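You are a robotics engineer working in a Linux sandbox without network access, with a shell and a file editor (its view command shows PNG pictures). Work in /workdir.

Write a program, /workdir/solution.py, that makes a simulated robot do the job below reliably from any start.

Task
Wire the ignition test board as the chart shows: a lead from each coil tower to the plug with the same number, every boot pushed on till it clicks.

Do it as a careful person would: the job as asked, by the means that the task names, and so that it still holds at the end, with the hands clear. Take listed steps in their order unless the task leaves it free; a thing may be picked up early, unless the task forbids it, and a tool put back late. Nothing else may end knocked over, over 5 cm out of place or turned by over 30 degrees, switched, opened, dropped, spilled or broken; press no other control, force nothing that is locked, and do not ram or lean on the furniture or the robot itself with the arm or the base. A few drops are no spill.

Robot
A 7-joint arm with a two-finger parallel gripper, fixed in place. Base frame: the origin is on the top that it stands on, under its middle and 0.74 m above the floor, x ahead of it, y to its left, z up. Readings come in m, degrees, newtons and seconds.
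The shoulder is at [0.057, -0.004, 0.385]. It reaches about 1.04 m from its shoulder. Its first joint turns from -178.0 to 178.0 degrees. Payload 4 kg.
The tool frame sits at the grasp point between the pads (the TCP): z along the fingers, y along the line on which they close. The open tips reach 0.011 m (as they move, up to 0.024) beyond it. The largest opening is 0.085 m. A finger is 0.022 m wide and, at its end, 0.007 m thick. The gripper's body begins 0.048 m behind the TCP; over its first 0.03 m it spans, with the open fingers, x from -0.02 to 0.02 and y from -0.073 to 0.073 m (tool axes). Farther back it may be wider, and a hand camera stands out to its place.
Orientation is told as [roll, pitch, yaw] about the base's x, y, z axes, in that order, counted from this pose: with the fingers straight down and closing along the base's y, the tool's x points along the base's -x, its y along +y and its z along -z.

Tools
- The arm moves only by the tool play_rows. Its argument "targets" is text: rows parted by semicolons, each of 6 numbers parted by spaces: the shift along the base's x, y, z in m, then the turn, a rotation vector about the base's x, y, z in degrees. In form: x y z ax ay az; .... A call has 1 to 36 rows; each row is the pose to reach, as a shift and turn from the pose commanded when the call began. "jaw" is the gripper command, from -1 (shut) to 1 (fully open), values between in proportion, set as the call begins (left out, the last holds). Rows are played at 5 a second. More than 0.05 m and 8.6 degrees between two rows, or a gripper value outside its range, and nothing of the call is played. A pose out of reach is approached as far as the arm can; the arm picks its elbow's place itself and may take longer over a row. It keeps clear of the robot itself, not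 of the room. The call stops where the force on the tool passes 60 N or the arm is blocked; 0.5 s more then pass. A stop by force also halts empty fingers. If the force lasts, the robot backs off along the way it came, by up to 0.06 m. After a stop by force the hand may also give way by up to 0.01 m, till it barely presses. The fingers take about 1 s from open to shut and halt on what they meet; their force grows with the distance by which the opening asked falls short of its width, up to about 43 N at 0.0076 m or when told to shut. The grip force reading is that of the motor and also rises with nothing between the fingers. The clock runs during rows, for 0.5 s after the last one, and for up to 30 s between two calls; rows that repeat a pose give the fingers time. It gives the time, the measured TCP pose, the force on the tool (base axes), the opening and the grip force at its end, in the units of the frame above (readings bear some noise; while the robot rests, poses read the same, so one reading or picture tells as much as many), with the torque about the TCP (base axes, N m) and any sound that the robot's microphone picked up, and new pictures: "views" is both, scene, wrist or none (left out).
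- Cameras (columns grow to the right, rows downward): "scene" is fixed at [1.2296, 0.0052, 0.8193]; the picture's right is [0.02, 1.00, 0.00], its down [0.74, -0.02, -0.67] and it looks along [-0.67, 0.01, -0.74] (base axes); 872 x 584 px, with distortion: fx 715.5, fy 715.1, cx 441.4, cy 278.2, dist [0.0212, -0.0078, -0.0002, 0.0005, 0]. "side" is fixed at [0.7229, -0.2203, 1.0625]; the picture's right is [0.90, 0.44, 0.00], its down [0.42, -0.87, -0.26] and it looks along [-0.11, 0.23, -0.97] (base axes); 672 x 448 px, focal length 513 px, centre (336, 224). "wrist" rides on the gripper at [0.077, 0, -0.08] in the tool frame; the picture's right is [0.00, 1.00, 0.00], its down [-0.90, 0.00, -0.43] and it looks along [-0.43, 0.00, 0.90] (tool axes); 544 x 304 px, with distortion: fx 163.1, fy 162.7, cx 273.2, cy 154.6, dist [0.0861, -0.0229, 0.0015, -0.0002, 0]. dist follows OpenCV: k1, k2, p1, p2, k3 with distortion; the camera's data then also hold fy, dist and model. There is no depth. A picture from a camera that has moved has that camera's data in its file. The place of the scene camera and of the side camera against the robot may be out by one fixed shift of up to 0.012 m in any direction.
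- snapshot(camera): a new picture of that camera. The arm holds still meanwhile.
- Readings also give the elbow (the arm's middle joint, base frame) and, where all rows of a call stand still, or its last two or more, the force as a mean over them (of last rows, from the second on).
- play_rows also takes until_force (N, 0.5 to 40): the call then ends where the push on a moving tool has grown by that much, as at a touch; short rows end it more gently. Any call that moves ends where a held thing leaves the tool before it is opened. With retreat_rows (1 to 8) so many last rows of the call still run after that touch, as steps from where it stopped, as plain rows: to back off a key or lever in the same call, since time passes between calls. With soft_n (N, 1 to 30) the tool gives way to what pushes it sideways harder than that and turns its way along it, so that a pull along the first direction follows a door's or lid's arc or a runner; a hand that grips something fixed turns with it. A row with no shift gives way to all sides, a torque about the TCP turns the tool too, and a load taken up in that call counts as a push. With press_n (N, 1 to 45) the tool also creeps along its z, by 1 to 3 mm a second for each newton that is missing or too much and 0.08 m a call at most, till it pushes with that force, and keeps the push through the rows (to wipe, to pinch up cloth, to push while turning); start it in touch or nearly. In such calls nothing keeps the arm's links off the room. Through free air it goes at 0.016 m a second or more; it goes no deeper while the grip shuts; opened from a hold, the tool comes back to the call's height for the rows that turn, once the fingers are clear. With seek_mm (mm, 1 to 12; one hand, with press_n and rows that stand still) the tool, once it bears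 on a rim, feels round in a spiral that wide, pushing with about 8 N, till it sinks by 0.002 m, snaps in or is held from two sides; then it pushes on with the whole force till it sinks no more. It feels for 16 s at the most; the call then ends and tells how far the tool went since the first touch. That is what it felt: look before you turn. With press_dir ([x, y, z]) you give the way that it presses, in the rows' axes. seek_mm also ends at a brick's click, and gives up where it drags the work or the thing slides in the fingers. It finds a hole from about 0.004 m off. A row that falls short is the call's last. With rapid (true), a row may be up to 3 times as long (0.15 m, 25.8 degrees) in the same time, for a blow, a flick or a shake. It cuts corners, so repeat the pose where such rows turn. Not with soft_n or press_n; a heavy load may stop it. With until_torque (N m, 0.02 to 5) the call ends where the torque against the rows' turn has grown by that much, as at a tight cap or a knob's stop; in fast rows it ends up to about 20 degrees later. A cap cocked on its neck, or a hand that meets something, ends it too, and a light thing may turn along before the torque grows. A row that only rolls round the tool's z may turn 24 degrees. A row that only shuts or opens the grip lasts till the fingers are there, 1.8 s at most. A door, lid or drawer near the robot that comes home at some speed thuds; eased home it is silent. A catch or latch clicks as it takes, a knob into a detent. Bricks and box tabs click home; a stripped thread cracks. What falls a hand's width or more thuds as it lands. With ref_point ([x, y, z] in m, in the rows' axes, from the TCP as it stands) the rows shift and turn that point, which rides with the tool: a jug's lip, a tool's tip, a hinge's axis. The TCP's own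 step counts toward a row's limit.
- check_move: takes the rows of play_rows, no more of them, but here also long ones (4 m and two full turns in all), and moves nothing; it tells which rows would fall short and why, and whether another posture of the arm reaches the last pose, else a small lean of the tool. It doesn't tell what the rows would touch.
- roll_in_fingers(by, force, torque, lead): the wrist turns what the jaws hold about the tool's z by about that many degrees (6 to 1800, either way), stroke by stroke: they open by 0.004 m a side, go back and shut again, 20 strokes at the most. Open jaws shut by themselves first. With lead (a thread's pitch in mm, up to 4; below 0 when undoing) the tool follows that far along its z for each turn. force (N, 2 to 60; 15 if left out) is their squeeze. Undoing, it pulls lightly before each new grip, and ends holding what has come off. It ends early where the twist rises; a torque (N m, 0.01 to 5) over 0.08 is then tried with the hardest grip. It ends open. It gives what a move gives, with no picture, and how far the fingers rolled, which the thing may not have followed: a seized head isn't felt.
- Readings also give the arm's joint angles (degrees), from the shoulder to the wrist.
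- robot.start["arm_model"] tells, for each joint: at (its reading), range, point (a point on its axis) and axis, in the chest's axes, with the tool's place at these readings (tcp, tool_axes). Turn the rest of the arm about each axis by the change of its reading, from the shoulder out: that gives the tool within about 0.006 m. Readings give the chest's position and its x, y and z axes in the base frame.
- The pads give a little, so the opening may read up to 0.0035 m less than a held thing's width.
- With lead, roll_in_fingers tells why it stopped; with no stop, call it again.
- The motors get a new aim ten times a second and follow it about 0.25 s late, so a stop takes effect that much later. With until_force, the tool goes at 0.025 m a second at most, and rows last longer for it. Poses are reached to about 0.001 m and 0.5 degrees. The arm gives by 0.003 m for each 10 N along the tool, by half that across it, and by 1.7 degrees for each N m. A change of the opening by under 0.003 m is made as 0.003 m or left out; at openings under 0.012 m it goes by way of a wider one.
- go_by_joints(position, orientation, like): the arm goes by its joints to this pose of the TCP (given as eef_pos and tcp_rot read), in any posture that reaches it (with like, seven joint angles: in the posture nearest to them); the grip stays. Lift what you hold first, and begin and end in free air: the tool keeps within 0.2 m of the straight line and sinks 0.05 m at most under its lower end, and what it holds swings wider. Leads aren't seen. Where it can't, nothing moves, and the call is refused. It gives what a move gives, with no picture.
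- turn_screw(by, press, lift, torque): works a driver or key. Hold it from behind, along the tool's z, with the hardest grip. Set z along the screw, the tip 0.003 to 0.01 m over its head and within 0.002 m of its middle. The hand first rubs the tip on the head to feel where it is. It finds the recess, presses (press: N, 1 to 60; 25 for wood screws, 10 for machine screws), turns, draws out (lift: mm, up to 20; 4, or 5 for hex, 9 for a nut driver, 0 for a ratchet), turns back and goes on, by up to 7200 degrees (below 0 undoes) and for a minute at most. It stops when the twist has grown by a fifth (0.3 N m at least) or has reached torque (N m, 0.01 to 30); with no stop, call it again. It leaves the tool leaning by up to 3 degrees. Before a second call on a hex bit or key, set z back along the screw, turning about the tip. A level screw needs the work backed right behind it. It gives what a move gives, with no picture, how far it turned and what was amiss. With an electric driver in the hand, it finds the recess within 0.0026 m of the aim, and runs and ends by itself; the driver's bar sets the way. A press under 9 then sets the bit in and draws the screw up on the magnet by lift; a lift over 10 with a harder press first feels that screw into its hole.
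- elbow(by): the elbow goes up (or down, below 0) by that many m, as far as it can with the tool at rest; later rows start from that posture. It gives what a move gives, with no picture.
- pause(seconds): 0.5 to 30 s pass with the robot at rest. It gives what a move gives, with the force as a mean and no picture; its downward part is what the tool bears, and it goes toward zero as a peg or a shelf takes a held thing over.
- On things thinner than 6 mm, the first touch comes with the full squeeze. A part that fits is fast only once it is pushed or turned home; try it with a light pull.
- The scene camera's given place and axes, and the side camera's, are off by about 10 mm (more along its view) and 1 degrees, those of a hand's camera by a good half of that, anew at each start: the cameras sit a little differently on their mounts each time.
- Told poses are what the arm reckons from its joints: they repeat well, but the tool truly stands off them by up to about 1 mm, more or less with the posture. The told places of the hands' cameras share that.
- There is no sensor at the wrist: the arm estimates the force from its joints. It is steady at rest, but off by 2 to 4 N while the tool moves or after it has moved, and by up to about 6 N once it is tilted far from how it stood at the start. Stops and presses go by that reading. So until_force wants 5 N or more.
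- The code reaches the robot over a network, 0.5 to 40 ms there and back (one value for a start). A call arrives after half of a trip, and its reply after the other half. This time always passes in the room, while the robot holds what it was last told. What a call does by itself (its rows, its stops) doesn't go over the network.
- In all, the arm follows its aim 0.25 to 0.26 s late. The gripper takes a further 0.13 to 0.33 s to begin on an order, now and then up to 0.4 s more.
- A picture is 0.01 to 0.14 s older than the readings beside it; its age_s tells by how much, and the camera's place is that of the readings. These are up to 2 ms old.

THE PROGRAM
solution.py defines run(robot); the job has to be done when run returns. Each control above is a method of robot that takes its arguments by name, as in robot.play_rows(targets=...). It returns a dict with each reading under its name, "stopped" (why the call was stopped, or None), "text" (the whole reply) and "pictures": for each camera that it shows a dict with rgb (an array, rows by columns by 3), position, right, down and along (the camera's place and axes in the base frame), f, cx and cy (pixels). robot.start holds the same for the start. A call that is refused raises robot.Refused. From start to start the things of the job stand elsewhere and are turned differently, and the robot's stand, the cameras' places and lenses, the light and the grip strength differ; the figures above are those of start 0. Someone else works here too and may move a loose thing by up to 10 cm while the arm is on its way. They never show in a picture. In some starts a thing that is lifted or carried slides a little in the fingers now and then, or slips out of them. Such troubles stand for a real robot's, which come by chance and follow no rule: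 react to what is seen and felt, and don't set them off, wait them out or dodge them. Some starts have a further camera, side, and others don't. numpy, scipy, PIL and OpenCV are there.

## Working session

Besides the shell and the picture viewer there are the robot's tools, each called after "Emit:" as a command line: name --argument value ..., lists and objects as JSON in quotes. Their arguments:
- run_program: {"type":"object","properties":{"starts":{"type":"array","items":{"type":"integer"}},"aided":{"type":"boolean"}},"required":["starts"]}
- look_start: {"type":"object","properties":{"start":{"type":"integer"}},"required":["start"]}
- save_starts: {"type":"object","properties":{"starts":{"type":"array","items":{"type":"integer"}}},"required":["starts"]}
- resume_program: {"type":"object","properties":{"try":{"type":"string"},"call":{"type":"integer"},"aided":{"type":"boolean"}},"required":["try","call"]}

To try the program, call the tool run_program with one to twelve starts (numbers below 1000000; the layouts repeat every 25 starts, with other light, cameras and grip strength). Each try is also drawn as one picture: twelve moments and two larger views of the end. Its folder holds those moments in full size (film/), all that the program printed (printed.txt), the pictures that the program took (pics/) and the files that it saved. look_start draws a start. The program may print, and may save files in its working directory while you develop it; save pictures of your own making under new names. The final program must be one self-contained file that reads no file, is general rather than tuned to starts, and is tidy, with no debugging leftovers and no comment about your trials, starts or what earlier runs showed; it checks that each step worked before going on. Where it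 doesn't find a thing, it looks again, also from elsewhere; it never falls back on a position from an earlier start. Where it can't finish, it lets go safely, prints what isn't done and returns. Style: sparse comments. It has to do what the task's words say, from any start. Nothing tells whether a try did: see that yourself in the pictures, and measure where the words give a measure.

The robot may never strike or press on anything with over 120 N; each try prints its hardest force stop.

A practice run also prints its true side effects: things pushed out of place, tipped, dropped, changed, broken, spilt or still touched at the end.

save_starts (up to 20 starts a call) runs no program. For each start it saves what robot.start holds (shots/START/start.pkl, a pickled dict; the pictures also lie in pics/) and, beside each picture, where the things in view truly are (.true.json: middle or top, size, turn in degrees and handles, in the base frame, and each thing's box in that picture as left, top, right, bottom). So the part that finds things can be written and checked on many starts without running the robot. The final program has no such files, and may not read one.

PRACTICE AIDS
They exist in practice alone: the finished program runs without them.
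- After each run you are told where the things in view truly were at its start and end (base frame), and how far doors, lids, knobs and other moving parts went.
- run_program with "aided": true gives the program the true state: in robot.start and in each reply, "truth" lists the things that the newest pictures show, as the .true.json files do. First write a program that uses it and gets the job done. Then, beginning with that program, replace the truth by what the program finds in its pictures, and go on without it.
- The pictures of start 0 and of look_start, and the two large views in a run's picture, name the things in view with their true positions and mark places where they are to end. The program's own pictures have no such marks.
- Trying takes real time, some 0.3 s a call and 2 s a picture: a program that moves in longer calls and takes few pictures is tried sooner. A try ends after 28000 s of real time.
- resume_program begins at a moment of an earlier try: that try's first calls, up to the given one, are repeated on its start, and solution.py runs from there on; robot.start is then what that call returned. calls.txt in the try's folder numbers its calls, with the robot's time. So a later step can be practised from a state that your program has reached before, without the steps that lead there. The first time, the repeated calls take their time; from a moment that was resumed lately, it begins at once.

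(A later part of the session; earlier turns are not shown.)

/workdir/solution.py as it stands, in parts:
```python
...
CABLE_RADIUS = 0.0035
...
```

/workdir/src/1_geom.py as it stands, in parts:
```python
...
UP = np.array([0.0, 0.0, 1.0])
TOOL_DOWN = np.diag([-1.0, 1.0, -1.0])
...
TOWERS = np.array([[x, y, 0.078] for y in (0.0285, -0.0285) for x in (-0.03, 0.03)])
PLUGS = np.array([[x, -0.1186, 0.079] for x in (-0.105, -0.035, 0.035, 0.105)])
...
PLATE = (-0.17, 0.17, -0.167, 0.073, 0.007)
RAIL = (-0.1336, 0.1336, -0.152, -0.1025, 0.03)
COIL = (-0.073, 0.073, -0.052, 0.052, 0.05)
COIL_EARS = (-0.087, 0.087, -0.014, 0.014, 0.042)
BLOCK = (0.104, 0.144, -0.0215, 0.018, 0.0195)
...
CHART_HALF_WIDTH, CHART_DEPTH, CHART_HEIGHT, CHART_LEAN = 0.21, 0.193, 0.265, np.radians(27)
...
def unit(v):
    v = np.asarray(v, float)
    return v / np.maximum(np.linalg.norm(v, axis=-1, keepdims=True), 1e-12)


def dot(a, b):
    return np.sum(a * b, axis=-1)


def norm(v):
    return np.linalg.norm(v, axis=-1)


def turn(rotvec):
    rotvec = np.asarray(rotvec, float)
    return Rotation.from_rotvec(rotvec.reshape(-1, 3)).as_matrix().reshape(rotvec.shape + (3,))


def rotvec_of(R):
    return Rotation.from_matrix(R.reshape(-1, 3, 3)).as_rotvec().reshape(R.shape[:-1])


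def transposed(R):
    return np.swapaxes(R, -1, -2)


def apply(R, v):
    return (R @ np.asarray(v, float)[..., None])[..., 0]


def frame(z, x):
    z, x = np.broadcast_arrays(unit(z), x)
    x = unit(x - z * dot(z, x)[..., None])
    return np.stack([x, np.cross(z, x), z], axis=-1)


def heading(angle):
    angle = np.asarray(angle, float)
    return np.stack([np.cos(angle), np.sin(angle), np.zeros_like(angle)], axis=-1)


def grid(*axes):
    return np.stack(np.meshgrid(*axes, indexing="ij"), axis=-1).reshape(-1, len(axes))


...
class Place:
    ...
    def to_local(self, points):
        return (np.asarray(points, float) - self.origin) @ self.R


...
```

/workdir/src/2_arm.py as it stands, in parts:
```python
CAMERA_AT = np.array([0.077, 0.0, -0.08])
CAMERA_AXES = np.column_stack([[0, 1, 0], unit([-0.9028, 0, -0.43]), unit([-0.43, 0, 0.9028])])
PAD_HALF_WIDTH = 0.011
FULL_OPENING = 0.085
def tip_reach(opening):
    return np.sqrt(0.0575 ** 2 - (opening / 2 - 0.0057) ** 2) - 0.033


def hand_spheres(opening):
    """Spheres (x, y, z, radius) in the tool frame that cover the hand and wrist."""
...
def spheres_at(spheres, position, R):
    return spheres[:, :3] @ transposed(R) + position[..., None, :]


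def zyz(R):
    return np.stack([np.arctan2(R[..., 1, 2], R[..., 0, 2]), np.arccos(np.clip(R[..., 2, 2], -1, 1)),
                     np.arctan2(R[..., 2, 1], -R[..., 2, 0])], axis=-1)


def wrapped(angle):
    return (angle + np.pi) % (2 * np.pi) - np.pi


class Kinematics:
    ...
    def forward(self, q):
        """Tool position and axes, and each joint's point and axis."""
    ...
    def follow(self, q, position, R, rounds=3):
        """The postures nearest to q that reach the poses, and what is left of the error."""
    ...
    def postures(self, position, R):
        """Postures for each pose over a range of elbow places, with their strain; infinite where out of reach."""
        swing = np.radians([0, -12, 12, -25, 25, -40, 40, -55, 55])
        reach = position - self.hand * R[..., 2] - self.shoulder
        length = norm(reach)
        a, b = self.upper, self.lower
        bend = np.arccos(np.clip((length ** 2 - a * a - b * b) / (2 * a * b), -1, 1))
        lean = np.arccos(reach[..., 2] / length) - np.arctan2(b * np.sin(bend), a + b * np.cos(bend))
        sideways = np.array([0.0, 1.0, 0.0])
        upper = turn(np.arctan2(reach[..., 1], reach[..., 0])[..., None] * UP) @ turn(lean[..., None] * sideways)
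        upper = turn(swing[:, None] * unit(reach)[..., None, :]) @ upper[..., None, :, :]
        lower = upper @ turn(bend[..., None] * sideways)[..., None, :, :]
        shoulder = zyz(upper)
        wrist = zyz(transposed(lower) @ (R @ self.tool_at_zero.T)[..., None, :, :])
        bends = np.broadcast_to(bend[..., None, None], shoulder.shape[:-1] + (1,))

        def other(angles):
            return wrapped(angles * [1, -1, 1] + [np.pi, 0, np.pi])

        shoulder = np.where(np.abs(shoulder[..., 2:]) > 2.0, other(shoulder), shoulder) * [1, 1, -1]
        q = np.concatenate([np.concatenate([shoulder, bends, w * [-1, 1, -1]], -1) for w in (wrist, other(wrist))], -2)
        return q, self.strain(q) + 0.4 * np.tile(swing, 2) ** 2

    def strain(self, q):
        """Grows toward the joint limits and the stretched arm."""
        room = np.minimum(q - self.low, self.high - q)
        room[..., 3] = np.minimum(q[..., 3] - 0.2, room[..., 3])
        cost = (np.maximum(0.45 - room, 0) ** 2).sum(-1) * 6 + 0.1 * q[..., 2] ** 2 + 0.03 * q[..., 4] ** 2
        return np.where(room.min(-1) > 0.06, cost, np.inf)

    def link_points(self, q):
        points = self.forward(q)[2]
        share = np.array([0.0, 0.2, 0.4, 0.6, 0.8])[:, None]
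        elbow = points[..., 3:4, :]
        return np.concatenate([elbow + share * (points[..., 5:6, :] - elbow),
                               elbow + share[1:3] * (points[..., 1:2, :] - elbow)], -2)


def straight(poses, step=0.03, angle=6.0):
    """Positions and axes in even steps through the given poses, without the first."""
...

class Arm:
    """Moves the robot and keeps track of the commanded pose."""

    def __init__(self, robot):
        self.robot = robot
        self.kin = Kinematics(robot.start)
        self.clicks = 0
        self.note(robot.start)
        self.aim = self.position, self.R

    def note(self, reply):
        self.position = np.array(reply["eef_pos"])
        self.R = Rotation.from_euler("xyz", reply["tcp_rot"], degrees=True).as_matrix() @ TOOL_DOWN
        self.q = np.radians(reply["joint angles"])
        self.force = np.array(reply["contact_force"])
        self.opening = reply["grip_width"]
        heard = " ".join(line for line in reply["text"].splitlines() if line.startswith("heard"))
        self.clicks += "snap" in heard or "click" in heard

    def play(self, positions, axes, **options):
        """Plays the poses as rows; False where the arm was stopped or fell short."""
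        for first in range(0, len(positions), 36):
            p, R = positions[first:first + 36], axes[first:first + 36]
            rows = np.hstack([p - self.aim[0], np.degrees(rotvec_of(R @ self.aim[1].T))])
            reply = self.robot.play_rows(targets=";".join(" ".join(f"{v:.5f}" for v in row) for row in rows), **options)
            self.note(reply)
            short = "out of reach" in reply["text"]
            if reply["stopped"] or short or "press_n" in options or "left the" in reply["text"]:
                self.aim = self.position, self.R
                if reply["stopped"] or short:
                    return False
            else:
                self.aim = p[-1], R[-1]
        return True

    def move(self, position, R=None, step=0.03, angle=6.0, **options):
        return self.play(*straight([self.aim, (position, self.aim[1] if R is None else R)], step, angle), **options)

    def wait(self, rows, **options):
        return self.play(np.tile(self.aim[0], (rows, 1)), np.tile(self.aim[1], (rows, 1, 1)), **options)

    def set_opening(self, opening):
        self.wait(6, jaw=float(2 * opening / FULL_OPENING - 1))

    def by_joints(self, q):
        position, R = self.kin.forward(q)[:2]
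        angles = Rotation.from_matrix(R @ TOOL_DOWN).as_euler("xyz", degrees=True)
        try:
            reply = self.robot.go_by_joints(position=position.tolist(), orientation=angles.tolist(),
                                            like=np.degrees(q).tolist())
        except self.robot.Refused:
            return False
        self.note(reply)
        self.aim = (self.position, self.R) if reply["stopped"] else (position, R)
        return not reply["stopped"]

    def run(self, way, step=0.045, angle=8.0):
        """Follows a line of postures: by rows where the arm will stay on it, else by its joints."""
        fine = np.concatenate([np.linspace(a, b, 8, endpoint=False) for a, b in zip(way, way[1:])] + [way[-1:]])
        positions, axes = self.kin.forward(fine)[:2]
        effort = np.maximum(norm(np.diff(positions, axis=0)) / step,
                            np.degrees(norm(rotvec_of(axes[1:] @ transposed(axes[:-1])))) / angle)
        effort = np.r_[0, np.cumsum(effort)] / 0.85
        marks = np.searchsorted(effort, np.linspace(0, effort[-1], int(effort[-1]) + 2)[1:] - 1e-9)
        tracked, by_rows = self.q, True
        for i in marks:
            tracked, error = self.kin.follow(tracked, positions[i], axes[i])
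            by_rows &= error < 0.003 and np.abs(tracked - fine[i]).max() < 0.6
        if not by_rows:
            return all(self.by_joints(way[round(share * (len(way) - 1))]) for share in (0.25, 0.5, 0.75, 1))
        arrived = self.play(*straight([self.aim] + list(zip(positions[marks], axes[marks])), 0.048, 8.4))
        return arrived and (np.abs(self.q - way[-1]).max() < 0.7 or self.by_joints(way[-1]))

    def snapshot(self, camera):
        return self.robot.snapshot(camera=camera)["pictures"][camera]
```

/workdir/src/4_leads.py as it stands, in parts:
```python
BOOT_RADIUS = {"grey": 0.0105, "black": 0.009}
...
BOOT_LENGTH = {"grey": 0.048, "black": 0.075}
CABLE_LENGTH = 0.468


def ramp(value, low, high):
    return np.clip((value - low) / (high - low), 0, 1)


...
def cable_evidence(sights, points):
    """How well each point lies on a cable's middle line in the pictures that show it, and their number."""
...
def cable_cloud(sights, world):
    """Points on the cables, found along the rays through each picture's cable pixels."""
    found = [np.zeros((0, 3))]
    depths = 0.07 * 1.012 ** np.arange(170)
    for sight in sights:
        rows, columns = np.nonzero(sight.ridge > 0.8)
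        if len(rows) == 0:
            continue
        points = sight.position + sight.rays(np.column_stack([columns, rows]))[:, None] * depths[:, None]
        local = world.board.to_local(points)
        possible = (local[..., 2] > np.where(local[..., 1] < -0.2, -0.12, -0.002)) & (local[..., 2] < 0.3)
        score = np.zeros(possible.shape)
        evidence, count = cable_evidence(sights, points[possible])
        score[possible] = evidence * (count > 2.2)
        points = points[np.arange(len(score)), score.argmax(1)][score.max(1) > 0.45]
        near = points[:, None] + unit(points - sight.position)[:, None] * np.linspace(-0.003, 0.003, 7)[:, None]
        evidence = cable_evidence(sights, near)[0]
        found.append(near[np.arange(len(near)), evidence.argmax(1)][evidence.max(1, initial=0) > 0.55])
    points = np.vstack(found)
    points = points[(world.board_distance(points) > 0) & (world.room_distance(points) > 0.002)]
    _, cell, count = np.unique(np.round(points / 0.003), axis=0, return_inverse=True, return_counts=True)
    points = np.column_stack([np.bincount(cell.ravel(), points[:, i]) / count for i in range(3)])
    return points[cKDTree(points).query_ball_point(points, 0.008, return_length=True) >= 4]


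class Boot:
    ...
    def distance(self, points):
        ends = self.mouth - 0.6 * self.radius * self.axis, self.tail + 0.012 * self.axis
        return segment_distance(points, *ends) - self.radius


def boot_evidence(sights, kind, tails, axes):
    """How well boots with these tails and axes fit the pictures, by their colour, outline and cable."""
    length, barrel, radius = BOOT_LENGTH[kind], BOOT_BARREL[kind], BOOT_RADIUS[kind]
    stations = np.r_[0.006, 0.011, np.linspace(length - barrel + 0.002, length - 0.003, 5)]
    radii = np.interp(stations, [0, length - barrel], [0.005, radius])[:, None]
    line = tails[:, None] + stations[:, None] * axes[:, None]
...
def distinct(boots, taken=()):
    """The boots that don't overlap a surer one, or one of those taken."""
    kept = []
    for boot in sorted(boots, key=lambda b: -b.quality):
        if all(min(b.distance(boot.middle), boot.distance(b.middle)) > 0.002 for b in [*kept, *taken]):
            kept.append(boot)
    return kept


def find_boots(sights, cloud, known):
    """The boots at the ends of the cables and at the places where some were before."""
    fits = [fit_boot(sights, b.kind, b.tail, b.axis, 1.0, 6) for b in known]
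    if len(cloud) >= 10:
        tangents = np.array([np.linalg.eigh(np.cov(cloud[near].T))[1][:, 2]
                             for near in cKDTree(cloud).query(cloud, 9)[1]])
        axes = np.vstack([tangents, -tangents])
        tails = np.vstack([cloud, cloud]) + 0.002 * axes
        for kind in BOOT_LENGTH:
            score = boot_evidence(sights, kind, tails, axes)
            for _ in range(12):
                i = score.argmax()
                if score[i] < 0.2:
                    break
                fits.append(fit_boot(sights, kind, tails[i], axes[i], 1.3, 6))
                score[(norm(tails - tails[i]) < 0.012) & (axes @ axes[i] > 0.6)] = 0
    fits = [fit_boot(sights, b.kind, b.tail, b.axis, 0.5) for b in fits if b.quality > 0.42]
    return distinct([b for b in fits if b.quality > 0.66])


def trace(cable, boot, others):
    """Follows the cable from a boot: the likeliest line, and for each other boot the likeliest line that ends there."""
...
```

View /workdir/view/a.png

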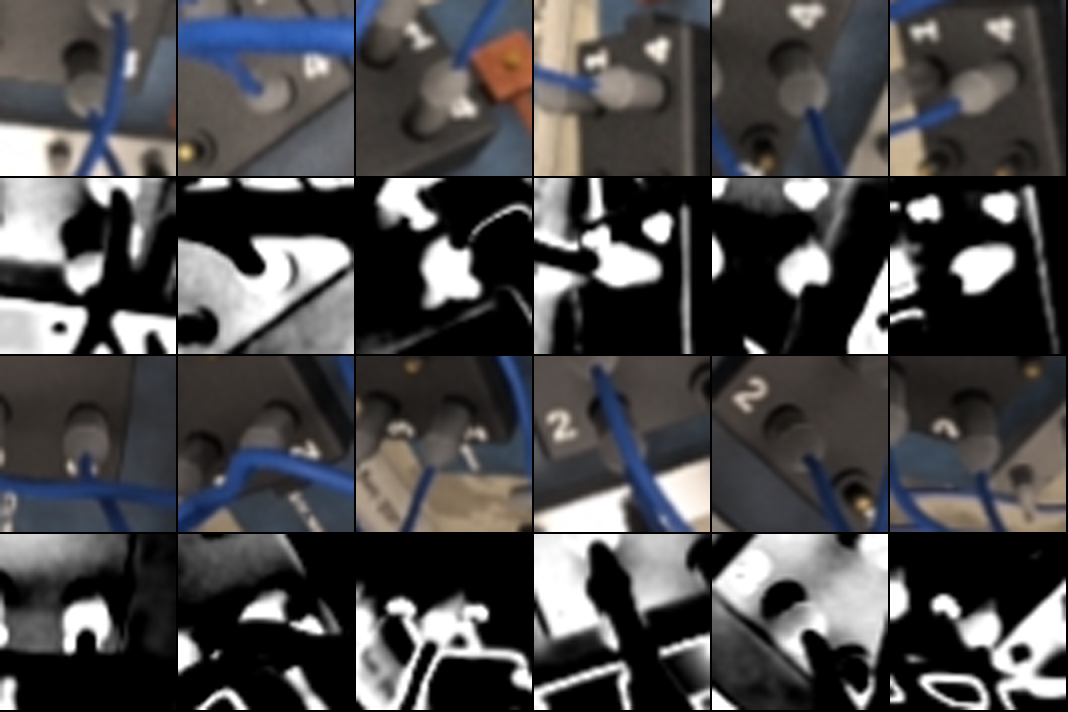

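```bash
cd /workdir && python3 - <<'E'
import re
p='src/2_arm.py'; s=open(p).read()
s=s.replace('''        wrist = zyz(transposed(lower) @ (R @ self.tool_at_zero.T)[..., None, :, :])
        bends = np.broadcast_to(bend[..., None, None], shoulder.shape[:-1] + (1,))

        def other(angles):
            return wrapped(angles * [1, -1, 1] + [np.pi, 0, np.pi])

        shoulder = np.where(np.abs(shoulder[..., 2:]) > 2.0, other(shoulder), shoulder) * [1, 1, -1]
        q = np.concatenate([np.concatenate([shoulder, bends, w * [-1, 1, -1]], -1) for w in (wrist, other(wrist))], -2)
        return q, self.strain(q) + 0.4 * np.tile(swing, 2) ** 2
''','''        flipped = wrapped(shoulder * [1, -1, 1] + [np.pi, 0, np.pi])
        shoulder = np.where(np.abs(shoulder[..., 2:]) > 2.0, flipped, shoulder)
        wrist = zyz(transposed(lower) @ (R @ self.tool_at_zero.T)[..., None, :, :])
        bends = np.broadcast_to(bend[..., None, None], shoulder.shape[:-1] + (1,))
        q = np.concatenate([shoulder * [1, 1, -1], bends, wrist * [-1, 1, -1]], -1)
        return q, self.strain(q) + 0.4 * swing ** 2
''')
s=s.replace('''        """Grows toward the joint limits and the stretched arm."""
        room = np.minimum(q - self.low, self.high - q)
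        room[..., 3] = np.minimum(q[..., 3] - 0.2, room[..., 3])
''','''        """Grows toward the joint limits, the stretched arm and the straight wrist."""
        room = np.minimum(q - self.low, self.high - q)
        room[..., 3::2] = np.minimum(q[..., 3::2] - [0.2, 0.12], room[..., 3::2])
''')
i=s.index('class Arm:')
s=s[:i]+'''class Arm:
    """Moves the robot and keeps track of the commanded pose."""

    def __init__(self, robot):
        self.robot = robot
        self.kin = Kinematics(robot.start)
        self.clicks = 0
        self.note(robot.start)

    def note(self, reply):
        self.position = np.array(reply["eef_pos"])
        self.R = Rotation.from_euler("xyz", reply["tcp_rot"], degrees=True).as_matrix() @ TOOL_DOWN
        self.aim = self.position, self.R
        self.q = np.radians(reply["joint angles"])
        self.force = np.array(reply["contact_force"])
        self.opening = reply["grip_width"]
        heard = " ".join(line for line in reply["text"].splitlines() if line.startswith("heard"))
        self.clicks += "snap" in heard or "click" in heard

    def play(self, positions, axes, **options):
        """Plays the poses as rows; False where the arm was stopped or fell short."""
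        for first in range(0, len(positions), 36):
            p, R = positions[first:first + 36], axes[first:first + 36]
            rows = np.hstack([p - self.aim[0], np.degrees(rotvec_of(R @ self.aim[1].T))])
            reply = self.robot.play_rows(targets=";".join(" ".join(f"{v:.5f}" for v in row) for row in rows), **options)
            self.note(reply)
            if reply["stopped"] or "out of reach" in reply["text"]:
                return False
            if norm(self.force) > 10:
                self.aim = p[-1], R[-1]
        return True

    def move(self, position, R=None, step=0.03, angle=6.0, **options):
        return self.play(*straight([self.aim, (position, self.aim[1] if R is None else R)], step, angle), **options)

    def set_opening(self, opening):
        self.play(np.tile(self.aim[0], (6, 1)), np.tile(self.aim[1], (6, 1, 1)),
                  jaw=float(np.clip(2 * opening / FULL_OPENING - 1, -1, 1)))

    def by_joints(self, q):
        position, R = self.kin.forward(q)[:2]
        angles = Rotation.from_matrix(R @ TOOL_DOWN).as_euler("xyz", degrees=True)
        try:
            reply = self.robot.go_by_joints(position=position.tolist(), orientation=angles.tolist(),
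                                            like=np.degrees(q).tolist())
        except self.robot.Refused:
            return False
        self.note(reply)
        return not reply["stopped"]

    def run(self, way, step=0.045, angle=8.0):
        """Follows a line of postures, and goes back along it where something holds the hand."""
        fine = np.concatenate([np.linspace(a, b, 8, endpoint=False) for a, b in zip(way, way[1:])] + [way[-1:]])
        positions, axes = self.kin.forward(fine)[:2]
        effort = np.maximum(norm(np.diff(positions, axis=0)) / step,
                            np.degrees(norm(rotvec_of(axes[1:] @ transposed(axes[:-1])))) / angle)
        effort = np.r_[0, np.cumsum(effort)] / 0.85
        marks = np.searchsorted(effort, np.linspace(0, effort[-1], int(effort[-1]) + 2) - 1e-9)
        poses = list(zip(positions[marks], axes[marks]))
        done = 0
        for part in np.array_split(np.arange(1, len(marks)), len(marks) // 22 + 1):
            moved = self.play(*straight([self.aim] + [poses[i] for i in part], 0.048, 8.4))
            if norm(self.force) > 18:
                done += np.argmin(norm(positions[marks[part]] - self.position))
                self.play(*straight([self.aim] + poses[done::-1], 0.03, 6))
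                return False
            done = part[-1]
            drifted = np.abs(self.q - fine[marks[done]]).max() > 0.6
            if not moved or (drifted and not self.by_joints(fine[marks[done]])):
                return False
        return norm(self.position - positions[-1]) < 0.012

    def snapshot(self, camera):
        return self.robot.snapshot(camera=camera)["pictures"][camera]
'''
open(p,'w').write(s)

p='src/4_leads.py'; s=open(p).read()
s=s.replace('''        possible = (local[..., 2] > np.where(local[..., 1] < -0.2, -0.12, -0.002)) & (local[..., 2] < 0.3)
''','''        possible = (local[..., 2] > np.where(local[..., 1] < -0.2, -0.12, -0.002)) & (local[..., 2] < 0.38)
        possible &= (np.abs(local[..., 0]) < 0.66) & (local[..., 1] > -0.42)
''')
s=s.replace('''    return points[cKDTree(points).query_ball_point(points, 0.008, return_length=True) >= 4]
''','''    tree = cKDTree(points)
    return points[(tree.query_ball_point(points, 0.008, return_length=True) >= 4)
                  & (tree.query_ball_point(points, 0.02, return_length=True) >= 9)]
''')
s=s.replace('''        return segment_distance(points, *ends) - self.radius
''','''        return segment_distance(points, *ends) - self.radius

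    def shown(self, sights):
        return cable_evidence(sights, np.array([self.mouth, self.tail]))[1].min()

    def evidence(self, sights):
        return boot_evidence(sights, self.kind, self.tail[None], self.axis[None])[0]
''')
s=s.replace('''b.distance(boot.middle), boot.distance(b.middle)) > 0.002''','''b.distance(boot.middle), boot.distance(b.middle)) > 0.005''')
s=s.replace('''    return distinct([b for b in fits if b.quality > 0.66])''','''    return [b for b in fits if b.quality > 0.66]''')
s=s.replace('''CABLE_LENGTH = 0.468
''','''CABLE_LENGTH, CABLE_RADIUS = 0.468, 0.0035
OTHER = {"grey": "black", "black": "grey"}
''')
open(p,'w').write(s)
E
cat > src/5_world.py <<'E'
def box_distance(points, box, bottom=-1.0):
    x0, x1, y0, y1, top = box
    low, high = np.array([x0, y0, bottom]), np.array([x1, y1, top])
    out = np.maximum(low - points, points - high)
    return norm(np.maximum(out, 0)) + np.minimum(out.max(-1), 0)


def post_distance(points, centre, radius, top):
    aside = np.hypot(points[..., 0] - centre[0], points[..., 1] - centre[1]) - radius
    above = points[..., 2] - top
    return np.hypot(np.maximum(aside, 0), np.maximum(above, 0)) + np.minimum(np.maximum(aside, above), 0)


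def segment_distance(points, a, b):
    share = np.clip(dot(points - a, b - a) / dot(b - a, b - a), 0, 1)
    return norm(points - a - share[..., None] * (b - a))


def blocks_distance(local):
    return np.min([box_distance(local, box) for box in (RAIL, COIL, COIL_EARS, BLOCK)], axis=0)


class World:
    """What is known of the bench: the board, the chart, the boots and the cables."""

    def __init__(self, board, shoulder):
        self.board, self.shoulder = board, shoulder
        self.chart = None
        self.loose, self.seated = [], {}
        self.cloud = np.zeros((0, 3))
        self.lines, self.partner = {}, {}

    @property
    def near(self):
        """The way along the board toward the robot's side."""
        return self.board.R[:, 0] * np.sign(self.board.to_local(self.shoulder)[0])

    def update(self, sights):
        """Replaces what was known of the part of the bench that these pictures show."""
        evidence, count = cable_evidence(sights, self.cloud)
        fresh = cable_cloud(sights, self)
        stays = (count < 2.2) | (evidence > 0.45)
        if len(fresh):
            stays &= cKDTree(fresh).query(self.cloud)[0] > 0.006
        self.cloud = np.vstack([self.cloud[stays], fresh])
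        seated = list(self.seated.values())
        found = distinct(filter(self.may_rest, find_boots(sights, fresh, self.loose)), seated)
        found += distinct([b for b in self.loose if b.shown(sights) < 2.2], seated + found)
        self.loose = found
        self.pair_up()

    def may_rest(self, boot):
        points = self.board.to_local([boot.mouth, boot.middle, boot.tail])
        return min(points[:, 2].min(), blocks_distance(points).min()) > 0.002 and self.room_distance(boot.middle) > 0

    def pair_up(self):
        """Traces the leads; each boot gets its cable's line and, where that was followed through, its partner."""
        wired = {b: self.seated.get((OTHER[kind], number)) for (kind, number), b in self.seated.items()}
        unwired = self.loose + [b for b, mate in wired.items() if mate is None]
        cable = cKDTree(self.cloud)
        self.lines, self.partner, links = {}, {}, []
        for boot in self.loose + list(wired):
            others = [b for b in unwired if b.kind != boot.kind] if boot in unwired else [wired[boot]]
            self.lines[boot], joined = trace(cable, boot, others)
            links += [(cost, boot, other, line) for other, (cost, line) in joined.items() if cost < 90]
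        for _, boot, other, line in sorted(links, key=lambda link: link[0]):
            if boot not in self.partner and other not in self.partner:
                self.partner[boot], self.partner[other] = other, boot
                self.lines[boot], self.lines[other] = line, line[::-1]

    def cable_without(self, line):
        return cKDTree(self.cloud[cKDTree(line).query(self.cloud)[0] > 0.0065])

    def take_up(self, line):
        """Forgets a lead that has been lifted."""
        self.cloud = self.cable_without(line).data
        self.loose = [b for b in self.loose if norm(line[[0, -1]] - b.tail).min() > 0.013]

    def expect_arch(self, a, b):
        """Adds the cable that should now stand between two points."""
        angle = np.linspace(0, np.pi, 40)[:, None]
        height = 0.8 * np.sqrt(max(CABLE_LENGTH ** 2 - dot(b - a, b - a), 0)) / 2
        arch = a + (b - a) * (1 - np.cos(angle)) / 2 + height * np.sin(angle) * UP
        self.cloud = np.vstack([self.cloud, arch])

    def board_distance(self, points):
        local = self.board.to_local(points)
        distance = box_distance(local, PLATE[:4] + (0.08,))
        near = distance < 0.05
        p = local[near]
        parts = [box_distance(p, PLATE), blocks_distance(p)]
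        nearest = np.column_stack([np.abs(np.abs(p[:, 0]) - 0.07), p[:, 1:]])
        parts += [post_distance(nearest, (0.035, PLUGS[0, 1]), *size) for size in ((0.0095, 0.046), (0.0053, 0.079))]
        parts += [post_distance(np.abs(p), TOWERS[1], *size) for size in ((0.0115, 0.057), (0.007, 0.078))]
        distance[near] = np.min(parts, axis=0)
        return distance

    def room_distance(self, points):
        """Distance from the chart, the wall behind it and the robot's own stand."""
        if self.chart is None:
            chart = box_distance(self.board.to_local(points), (-0.36, 0.36, 0.1, 0.5, 0.28))
        else:
            p = self.chart.to_local(points)
            face = p[..., 2] * np.sin(CHART_LEAN) - p[..., 1] * np.cos(CHART_LEAN)
            box = box_distance(p, (-CHART_HALF_WIDTH, CHART_HALF_WIDTH, 0, CHART_DEPTH, CHART_HEIGHT))
            chart = np.maximum(face, box) - 0.006
        wall = 0.36 - self.board.to_local(points)[..., 1]
        return np.min([chart, wall, box_distance(points, (-0.1, 0.125, -0.125, 0.21, 0.105), 0.06),
                       post_distance(points, (0, 0), 0.1, 0.07), post_distance(points, (0.06, 0), 0.055, 0.45),
                       post_distance(points, (-0.055, 0.17), 0.04, 2.0)], axis=0)

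    def boot_distance(self, points, without=()):
        distance = np.ones(points.shape[:-1])
        low = points[..., 2] < 0.25
        p, nearest = points[low], distance[low]
        for boot in self.loose + list(self.seated.values()):
            if boot not in without:
                near = np.abs(p - boot.middle).max(-1) < 0.13
                nearest[near] = np.minimum(nearest[near], boot.distance(p[near]))
        distance[low] = nearest
        return distance

    def gaps(self, points, radii, without=()):
        """Gap between each sphere and the hard things."""
        return np.min([points[..., 2], self.board_distance(points), self.room_distance(points) - 0.004,
                       self.boot_distance(points, without)], axis=0) - radii

    def ground_cost(self, points, without=()):
        """How bad each point of the bench is as a place for a boot that is to be picked up again."""
        local = self.board.to_local(points)
        reach = norm((points - self.shoulder)[..., :2])
        room = np.min([blocks_distance(local * [1, 1, 0]), self.room_distance(points + 0.07 * UP) - 0.02,
                       self.boot_distance(points + 0.01 * UP, without) + 0.01], axis=0)
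        cost = 20 * np.maximum(0.24 - reach, 0) + 30 * np.maximum(reach - 0.58, 0) + 70 * np.maximum(0.055 - room, 0)
        cost += 15 * np.maximum(-0.15 - local[..., 1], 0)
        on_bench = (local[..., 1] > -0.185) & (np.abs(local[..., 0]) < 0.52)
        return np.where(on_bench & (room > 0.02) & (reach < 0.68), cost, np.inf)


def brushing(points, radii, cable, margin):
    """How badly each set of spheres gets into the cables."""
    depth = np.maximum(margin + radii + CABLE_RADIUS - cable.query(points, distance_upper_bound=0.06 + margin)[0], 0)
    return (depth + 25 * np.maximum(depth - margin, 0) ** 2).sum(-1)


def arm_spheres(kin, q, spheres):
    points = np.concatenate([spheres_at(spheres, *kin.forward(q)[:2]), kin.link_points(q)], -2)
    return points, np.r_[spheres[:, 3], np.full(points.shape[-2] - len(spheres), kin.LINK_RADIUS)]


def best_way(world, kin, start, goal, spheres, cable, heights, hazard=None, without=()):
    """The cost and the postures of the best of a family of ways between two postures."""
    share = np.linspace(0, 1, 25)
    lifts = ramp(np.minimum(share, 1 - share), 0, 0.22)[:, None]
    seeds, places = [], []
    for progress in (share[:, None], ramp(share, 0.14, 0.86)[:, None]):
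        line = start + progress * (goal - start)
        curved, axes = kin.forward(line)[:2]
        asides = 0, -0.1 * world.board.R[:, 1], 0.12 * world.near, -0.1 * axes[..., 2]
        for base, aside, height in itertools.product((curved, curved[0] + progress * (curved[-1] - curved[0])),
                                                     asides, heights):
            seeds.append(line)
            places.append(base + lifts * (aside + np.maximum(height - (base + aside)[:, 2:], 0) * UP))
    seeds, places = np.array(seeds), np.array(places)
    q, error = kin.follow(seeds, places, kin.forward(seeds)[1], 5)
    jumps = np.abs(np.diff(q, axis=1)).max((1, 2))
    good = (error.max(1) < 0.004) & (jumps < 0.2 + np.abs(goal - start).max() / 10)
    q, places = q[good], places[good]
    costs = norm(np.diff(places, axis=1)).sum(1) + 2 * np.minimum(kin.strain(q), 3).mean(1)
    if hazard:
        costs += hazard(places)
    best = np.inf, None
    ends = np.linspace(0, 1, 2 * len(share) - 1)
    for i in np.argsort(costs):
        if costs[i] > best[0] - 0.15:
            break
        way = np.vstack([np.stack([q[i, :-1], (q[i, :-1] + q[i, 1:]) / 2], 1).reshape(-1, 7), goal])
        points, radii = arm_spheres(kin, way, spheres)
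        cost = costs[i] + 5 * brushing(points, radii, cable, 0.015).sum()
        if cost < best[0]:
            gap = world.gaps(points, radii, without).min(-1)
            allowed = np.minimum(gap[0] + 0.08 * ends, gap[-1] + 0.08 * ends[::-1]) - 0.003
            cost += 3 * np.maximum(np.minimum(allowed, 0.04) - gap, 0).sum()
            if cost < best[0] and np.all(gap >= np.minimum(allowed, 0.015)):
                best = cost, way
    return best


def free_way(world, arm, goal):
    return best_way(world, arm.kin, arm.q, goal, hand_spheres(arm.opening), cKDTree(world.cloud),
                    (0, 0.17, 0.25, 0.33, 0.4, 0.48))


def viewpoints(world, arm, random, patch, earlier, rolled, keep_out):
    """Postures from which the hand camera sees a patch (centre, radius, distance, facing) unlike the earlier ones."""
    centre, radius, distance, facing = patch
    count, kin = 3000, arm.kin
    plane = frame(facing, world.board.R[:, 0])
    targets = centre + radius * np.vstack([np.zeros(3), heading(np.arange(6) * np.pi / 3)]) @ plane.T
    slant = np.radians(65) * np.sqrt(random.random((count, 1)))
    away = (np.sin(slant) * heading(random.uniform(0, 2 * np.pi, count)) + np.cos(slant) * UP) @ plane.T
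    stretch = random.uniform(0.85, 1.6, count)
    eyes = centre + away * distance * stretch[:, None]
    camera = frame(-away + random.normal(0, 0.3, (count, 3)), heading(random.uniform(0, 2 * np.pi, count)))
    camera[::2] = turn(random.normal(0, 0.25, (count // 2, 3))) @ arm.R @ CAMERA_AXES
    local = (targets - eyes[:, None]) @ camera
    x, y = np.moveaxis(local[..., :2] / np.maximum(local[..., 2:], 1e-3), -1, 0)
    shown = (np.abs(x) < 1.3) & (y > -0.8) & (y < np.where(np.abs(x) < 0.25, 0.5, 0.18))
    rays = targets + np.linspace(0.15, 0.9, 8)[:, None, None, None] * (eyes[:, None] - targets)
    shown &= np.all(world.room_distance(rays) > np.minimum(world.room_distance(targets), 0.005), axis=0)
    axes = camera @ CAMERA_AXES.T
    positions = eyes - axes @ CAMERA_AT
    cost = 5 * (1 - shown.mean(1)) + 3 * stretch + 0.8 * slant[:, 0] ** 2
    cost += np.maximum(0.8 * norm(rotvec_of(axes @ arm.R.T)), 2.5 * norm(positions - arm.position))
    for view in earlier:
        cost += 6 * np.exp(-(norm(away - unit(view.position - centre)) / 0.38) ** 2)
        cost += rolled * np.exp(-(norm(camera[..., 0] - view.R[:, 0]) / 0.6) ** 2)
    keep = shown[:, 0] & (shown.mean(1) > 0.5)
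    q, strain = kin.postures(positions[keep], axes[keep])
    cost = np.where(strain < 1.2, cost[keep, None] + strain + 0.3 * norm(q - arm.q), np.inf)
    q, cost = q[np.arange(len(q)), cost.argmin(1)], cost.min(1, initial=np.inf)
    order, cable = np.argsort(cost)[:np.isfinite(cost).sum()], cKDTree(world.cloud)
    for first in range(0, len(order), 100):
        batch = q[order[first:first + 100]]
        points, radii = arm_spheres(kin, batch, hand_spheres(FULL_OPENING))
        free = (world.gaps(points, radii).min(-1) > 0.04) & (brushing(points, radii, cable, 0.03) == 0)
        if keep_out:
            free &= (box_distance(world.board.to_local(points), keep_out) - radii).min(-1) > 0
        yield from batch[free]
E
cat > src/6_plan.py <<'E'
SEAT_DEPTH = {"grey": 0.0175, "black": 0.033}
GRIP_PLACES = {"grey": (0.016, 0.021), "black": (0.024, 0.034, 0.044)}
GRIP_SLANTS = [(np.radians(slant), side) for side, slants in ((1, (15, 25, 35, 45, 52)), (-1, (5, 15, 25)))
               for slant in slants]
CABLE_SLANTS = [(np.radians(slant), side) for side in (1, -1) for slant in (0, 20, 35, 50)]
APPROACH, HOVER, LIFT = 0.06, 0.05, 0.07
# The free boot of a lead that hangs from its other, upright boot is this far aside and below.
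HANG_ASIDE, HANG_DROP = 0.1, {"grey": 0.25, "black": 0.2}
TETHER = 0.36


def hand_axes(axis, outward, slant, side):
    """Tool axes for a hold across an axis from one side of it; side 1 has the camera toward the axis' head."""
    cos, sin = np.cos(slant)[..., None], np.sin(slant)[..., None]
    return frame(sin * axis - cos * outward, np.asarray(side)[..., None] * (cos * axis + sin * outward))


def level(v):
    return unit(v * [1, 1, 0])


def inside_of(line):
    """1 where a line turns to the left, seen from above, and -1 where it turns to the right."""
    steps = np.diff(line, axis=0)
    return np.sign(np.cross(steps[:-1], steps[1:])[:, 2].sum() + 1e-12)


class Grip:
    """Where a boot sits in the tool frame, and the side to which its cable bends."""

    def __init__(self, kind, mouth, axis, bend):
        self.kind, self.mouth, self.axis, self.bend = kind, mouth, axis, bend

    def spheres(self):
        line = self.mouth - np.arange(0.008, BOOT_LENGTH[self.kind], 0.012)[:, None] * self.axis
        return np.vstack([hand_spheres(2 * BOOT_RADIUS[self.kind]),
                          np.column_stack([line, np.full(len(line), BOOT_RADIUS[self.kind])])])

    def upright(self, mouth, yaw):
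        """The tool poses that hold the boot upright with its mouth at a point."""
        R = frame(-UP, heading(yaw)) @ frame(self.axis, np.array([0.0, 1.0, 0.0])).T
        return mouth - R @ self.mouth, R


def reaching(world, kin, position, R, shifts):
    """For each pose its best posture after the last of some shifts, and its worst strain over them all."""
    if len(position) == 0:
        return np.zeros((0, 7)), np.zeros(0)
    q, strain = kin.postures(position, R)
    q, strain = q[np.arange(len(q)), strain.argmin(1)], np.where(np.isfinite(strain.min(1)), 0, np.inf)
    for shift in shifts:
        moved, error = kin.follow(q, position + shift, R, 6)
        clear = world.gaps(kin.link_points(moved), kin.LINK_RADIUS).min(-1) > 0.04
        strain = np.maximum(strain, np.where(clear & (error < 0.001), kin.strain(moved), np.inf))
    return moved, strain


def crowding(world, spheres, points, cable, without, least):
    """The cost of the hand's nearness to other things, over a few stations of each of its moves."""
    gap = world.gaps(points, spheres[:, 3], without)
    body = gap[..., spheres[:, 2] < -0.015].min((1, 2))
    cost = np.where(gap.min((1, 2)) > least, 100 * np.maximum(0.013 - body, 0), np.inf)
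    return cost + 10 * brushing(points, spheres[:, 3], cable, 0.004).sum(1)


def insertions(world, kin, grip, seat, cable, without):
    """The ways to push a held boot onto its seat: their costs, turns about the vertical and hovering postures."""
    yaws = np.radians(np.arange(0, 360, 12))
    position, R = grip.upright(seat, yaws)
    spheres = hand_spheres(2 * BOOT_RADIUS[grip.kind] + 0.01)
    shifts = [-APPROACH * R[..., 2], -0.025 * R[..., 2], 0 * UP, 0.02 * UP, HOVER * UP]
    cost = crowding(world, spheres, np.stack([spheres_at(spheres, position + s, R) for s in shifts], 1), cable, without, 0.001)
    free = np.isfinite(cost)
    q, strain = reaching(world, kin, position[free], R[free], [shifts[0][free], -0.005 * UP, shifts[-1]])
    good = np.isfinite(strain)
    return (cost[free] + strain)[good], yaws[free][good], q[good]


class Grasps:
    """The possible grasps of a round part, out of a set of places on it and slants of the hand."""

    def __init__(self, world, kin, centres, axes, radius, slants, cable, without):
        rolls = np.radians(np.arange(0, 360, 12))
        place, shape, roll = grid(range(len(centres)), range(len(slants)), range(len(rolls))).T
        slant, side = np.array(slants)[shape].T
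        across = frame(axes, UP + 1e-3 * world.board.R[:, 0])[place]
        R = hand_axes(axes[place], apply(across, heading(rolls[roll])), slant, side)
        spare = np.array([0.016, 0.009])
        shut, *opened = [hand_spheres(2 * radius + extra) for extra in (0, *spare)]
        tips = np.vstack([s[s[:, 2] > 0.015] for s in (shut, opened[0])])
        depth = np.full(len(R), 0.014)
        for _ in range(5):
            position = centres[place] - depth[:, None] * R[..., 2]
            depth += np.maximum(0.0012 - world.gaps(spheres_at(tips, position, R), tips[:, 3], without).min(1), 0)
        bite = (tip_reach(2 * radius) - depth) * np.cos(slant) + PAD_HALF_WIDTH * np.abs(np.sin(slant))
        bite -= 0.0048 if radius > CABLE_RADIUS else 0
        keep = np.flatnonzero((bite > 0) & (R[:, 2, 2] < 0.1))
        position, R = (centres[place] - depth[:, None] * R[..., 2])[keep], R[keep]
        costs = []
        for extra, spheres in zip(spare, opened):
            points = np.stack([spheres_at(spheres, position - back * R[..., 2], R) for back in (0, 0.02, APPROACH)]
                              + [spheres_at(shut, position, R)], 1)
            fingers = spheres[:, 2] > -0.015
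            caught = brushing(points[:, [0, 3]][..., fingers, :], spheres[fingers, 3], cable, 0.001).sum(1)
            costs.append(crowding(world, spheres, points, cable, without, 0.0005) + 90 * caught + 70 * (spare[0] - extra))
        cost = np.min(costs, axis=0) + 350 * np.maximum(0.0045 - bite[keep], 0)
        free = np.flatnonzero(np.isfinite(cost))
        q, strain = reaching(world, kin, position[free], R[free], [0 * UP, LIFT * UP, -APPROACH * R[free][..., 2]])
        good = np.isfinite(strain)
        chosen = free[good]
        self.q, self.cost, self.position, self.R = q[good], cost[chosen] + strain[good], position[chosen], R[chosen]
        self.opening = 2 * radius + spare[np.argmin(costs, axis=0)][chosen]
        self.place, self.shape = place[keep][chosen], shape[keep][chosen]

    def grip(self, i, boot, line):
        bend = inside_of(line) * unit(np.cross(boot.axis, UP))
        return Grip(boot.kind, (boot.mouth - self.position[i]) @ self.R[i], boot.axis @ self.R[i], bend @ self.R[i])


def landings(world, seat, without):
    """Open spots on the robot's side for the free boot of a lead that is fixed at this seat, and their costs."""
    angle, length = grid(np.radians(np.arange(0, 360, 10)), np.arange(0.17, 0.31, 0.025)).T
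    spots = seat * [1, 1, 0] + length[:, None] * heading(angle)
    inward = spots - 0.05 * heading(angle)
    cost = 0.6 * (world.ground_cost(spots, without) + world.ground_cost(inward, without)) + 60 * (length - 0.21) ** 2
    cost += 25 * np.maximum(0.12 - (spots - world.board.origin) @ world.near, 0)
    standing = cKDTree(world.cloud[world.cloud[:, 2] > 0.06])
    cost += 25 * brushing(inward[:, None] + np.array([0.08, 0.14, 0.2])[:, None] * UP, 0.03, standing, 0.02)
    best = np.argsort(cost)[:min(40, np.isfinite(cost).sum())]
    return spots[best], cost[best]


def landing_costs(grip, yaws, seat, spots, costs):
    """For each turn of the hand and each spot, the cost of leaving the free boot there."""
    R = grip.upright(seat, yaws)[1]
    toward = level(spots - seat)
    return costs + 1.2 * (1 - level(R @ grip.bend) @ toward.T) + 6 * np.maximum(-level(R[..., 2]) @ toward.T - 0.5, 0)


def plan_pick(world, kin, boot, seat, first, noise):
    """The cost, the grasps and the best one among them for taking a boot to its seat."""
    line = world.lines[boot]
    places = np.array(GRIP_PLACES[boot.kind])[:, None]
    grasps = Grasps(world, kin, boot.mouth - places * boot.axis, np.tile(boot.axis, (len(places), 1)), boot.radius,
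                    GRIP_SLANTS, world.cable_without(line[:3]), [boot])
    grasps.cost += noise(len(grasps.cost))
    cable, lead = world.cable_without(line), [boot, world.partner.get(boot)] if first else [boot]
    spots = landings(world, seat, lead) if first else None
    total = np.full(len(grasps.cost), np.inf)
    for i in np.argsort(grasps.cost):
        if grasps.cost[i] > total.min() - 0.1:
            break
        if np.isfinite(total[i]):
            continue
        costs, yaws, q = insertions(world, kin, grasps.grip(i, boot, line), seat, cable, lead)
        for j in np.flatnonzero((grasps.place == grasps.place[i]) & (grasps.shape == grasps.shape[i])):
            cost = grasps.cost[j] + costs + 0.2 * norm(grasps.q[j] - q)
            if first:
                cost += landing_costs(grasps.grip(j, boot, line), yaws, seat, *spots).min(1, initial=1e3)
            total[j] = cost.min(initial=1e3)
    return (total.min(), grasps, total.argmin()) if total.min(initial=np.inf) < 1e3 else (np.inf, grasps, None)


def hanging_hazard(world, length):
    """The cost of dragging a hanging lead over the bench, or through what stands on it."""
    standing = cKDTree(world.cloud[world.cloud[:, 2] > 0.06])

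    def hazard(places):
        column = places[..., None, :] - np.linspace(0.3, 1, 4)[:, None] * length * UP
        cost = 0.6 * brushing(column, 0.04, standing, 0.02).sum(1)
        cost += np.maximum(0.08 - world.room_distance(column), 0).sum((1, 2))
        cost += 2 * np.maximum(-0.16 - world.board.to_local(places)[..., 1], 0).sum(1)
        return cost + 50 * (norm(np.diff(places[..., :2], axis=1)) * np.maximum(length + 0.06 - places[:, 1:, 2], 0)).sum(1)

    return hazard


def tether_hazard(anchor, length, rise):
    """The cost of pulling a fixed cable taut, less a reward for passing high."""
    def hazard(places):
        stretch = norm(places - anchor)
        return 25 * np.maximum(stretch - np.maximum(length, stretch[:, :1]), 0).sum(1) - rise * places[..., 2].mean(1)

    return hazard


def plan_first_carry(world, kin, start, grip, seat):
    """The way to let a held lead hang over an open spot, the lower pose where its free boot rests, and the hand's turn."""
    cable, spheres, drop = cKDTree(world.cloud), grip.spheres(), HANG_DROP[grip.kind]
    costs, yaws, hovering = insertions(world, kin, grip, seat, cable, [])
    spots, spot_costs = landings(world, seat, [])
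    rough = (costs + 0.2 * norm(hovering - start))[:, None] + landing_costs(grip, yaws, seat, spots, spot_costs)
    turn_of, spot_of = np.unravel_index(np.argsort(rough, axis=None)[:80], rough.shape)
    if len(turn_of) == 0:
        return None
    hover, R = grip.upright(seat + HOVER * UP, yaws[turn_of])
    low = spots[spot_of] - HANG_ASIDE * level(R @ grip.bend) + (drop - 0.03) * UP - R @ grip.mouth
    stations = [hover + share * (low - hover) for share in (0.25, 0.5, 0.75, 1)] + [low + 0.06 * UP, low + 0.13 * UP]
    q, cost = hovering[turn_of], rough[turn_of, spot_of]
    for position in stations:
        q, error = kin.follow(q, position, R, 6)
        points, radii = arm_spheres(kin, q, spheres)
        cost += np.where((error < 0.002) & (world.gaps(points, radii).min(-1) > 0.01), kin.strain(q) / 4, np.inf)
        cost += 6 * brushing(points, radii, cable, 0.008)
    options = [(*best_way(world, kin, start, q[i], spheres, cable, (0.3, 0.38, 0.46), hanging_hazard(world, drop)), i)
               for i in np.argsort(cost)[:4] if np.isfinite(cost[i])]
    _, way, i = min(options, key=lambda option: 0.5 * option[0] + cost[option[2]], default=(0, None, 0))
    return None if way is None else (way, low[i], yaws[turn_of[i]], spots[spot_of[i]])


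def plan_second_carry(world, kin, start, grip, seat, anchor):
    """The way for a boot whose lead is fixed at its other end, and the hand's turn at the seat."""
    cable = cKDTree(world.cloud)
    costs, yaws, hovering = insertions(world, kin, grip, seat, cable, [])
    costs += 0.2 * norm(hovering - start)
    hazard = tether_hazard(anchor, TETHER, 2.0 * len(world.seated))
    options = [(*best_way(world, kin, start, hovering[i], grip.spheres(), cable, (0.17, 0.22, 0.27, 0.32, 0.37), hazard), i)
               for i in np.argsort(costs)[:4]]
    _, way, i = min(options, key=lambda option: 0.5 * option[0] + costs[option[2]], default=(0, None, 0))
    return None if way is None else (way, yaws[i])


def plan_cable_pick(world, kin, line, wanted, noise):
    """Grasps of a cable near a wanted distance along its line: the grasps, the best one and its place on the line."""
    lengths = np.r_[0, np.cumsum(norm(np.diff(line, axis=0)))]
    seen = cKDTree(world.cloud).query(line)[0] < 0.004
    places = np.array([i for i in range(3, len(line) - 3, 2) if seen[i - 1:i + 2].all() and abs(lengths[i] - wanted) < 0.15])
    if len(places) == 0:
        return None
    centres = np.array([world.cloud[norm(world.cloud - line[i]) < 0.0075].mean(0) for i in places])
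    centres[:, 2] = np.maximum(centres[:, 2], CABLE_RADIUS + 0.0005)
    grasps = Grasps(world, kin, centres, unit(line[places + 2] - line[places - 2]), CABLE_RADIUS, CABLE_SLANTS,
                    world.cable_without(line), [])
    if len(grasps.cost) == 0:
        return None
    cost = grasps.cost + noise(len(grasps.cost)) + 14 * np.abs(lengths[places] - wanted)[grasps.place]
    cost += 3 * np.abs(grasps.R[:, 2, 1]) + 20 * np.maximum(-0.19 - world.board.to_local(centres)[:, 1], 0)[grasps.place]
    return grasps, cost.argmin(), places[grasps.place[cost.argmin()]]


def parkings(world):
    """Places on the robot's side to lay a lead down: where its boots touch, the way it is laid, and the costs."""
    x, y, angle = grid(np.arange(0.14, 0.52, 0.02), np.arange(-0.18, 0.1, 0.02), np.radians(np.arange(0, 360, 15))).T
    spots = world.board.origin + x[:, None] * world.near + y[:, None] * world.board.R[:, 1]
    ways = heading(angle)
    sides = np.array([-0.025, 0.025])[:, None, None] * np.cross(UP, ways)[:, None, None]
    body = spots[:, None, None] + sides + np.arange(0, 0.29, 0.04)[:, None] * ways[:, None, None]
    local = world.board.to_local(body)
    cost = world.ground_cost(body[:, :, :3]).mean((1, 2))
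    cost += 25 * brushing(body[:, :, :3], 0.015, cKDTree(world.cloud), 0).sum(1)
    cost += 8 * np.maximum(0.03 - world.boot_distance(body[:, :, 3:] + 0.01 * UP), 0).sum((1, 2))
    cost += 6 * np.maximum(-0.19 - local[..., 1], 0).sum((1, 2))
    fits = (blocks_distance(local) > 0.01) & (world.room_distance(body + 0.07 * UP) > 0.03) & (local[..., 1] > -0.25)
    cost[~(fits & (np.abs(local[..., 0]) < 0.55)).all((1, 2))] = np.inf
    best = np.argsort(cost)[:min(60, np.isfinite(cost).sum())]
    return spots[best], ways[best], cost[best]


def plan_laying(world, kin, start, high, low, R, costs, hazard):
    """Out of some pairs of a high and a low pose, the way to the best one's high pose, and its index."""
    cable, spheres = cKDTree(world.cloud), hand_spheres(2 * CABLE_RADIUS)
    q, strain = kin.postures(low, R)
    q, cost = q[np.arange(len(q)), strain.argmin(1)], costs + strain.min(1)
    for share in np.linspace(0, 1, 6):
        q, error = kin.follow(q, low + share * (high - low), R, 6)
        points, radii = arm_spheres(kin, q, spheres)
        cost += np.where((error < 0.002) & (world.gaps(points, radii).min(-1) > 0.004), kin.strain(q) / 4, np.inf)
        cost += 6 * brushing(points, radii, cable, 0.008)
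    cost += 0.2 * norm(q - start)
    options = [(*best_way(world, kin, start, q[i], spheres, cable, high[i, 2] + np.array([-0.06, 0, 0.08]), hazard), i)
               for i in np.argsort(cost)[:4] if np.isfinite(cost[i])]
    return min(options, key=lambda option: 0.5 * option[0] + cost[option[2]], default=(0, None, 0))[1:]
E
```

```text
(no output)
```

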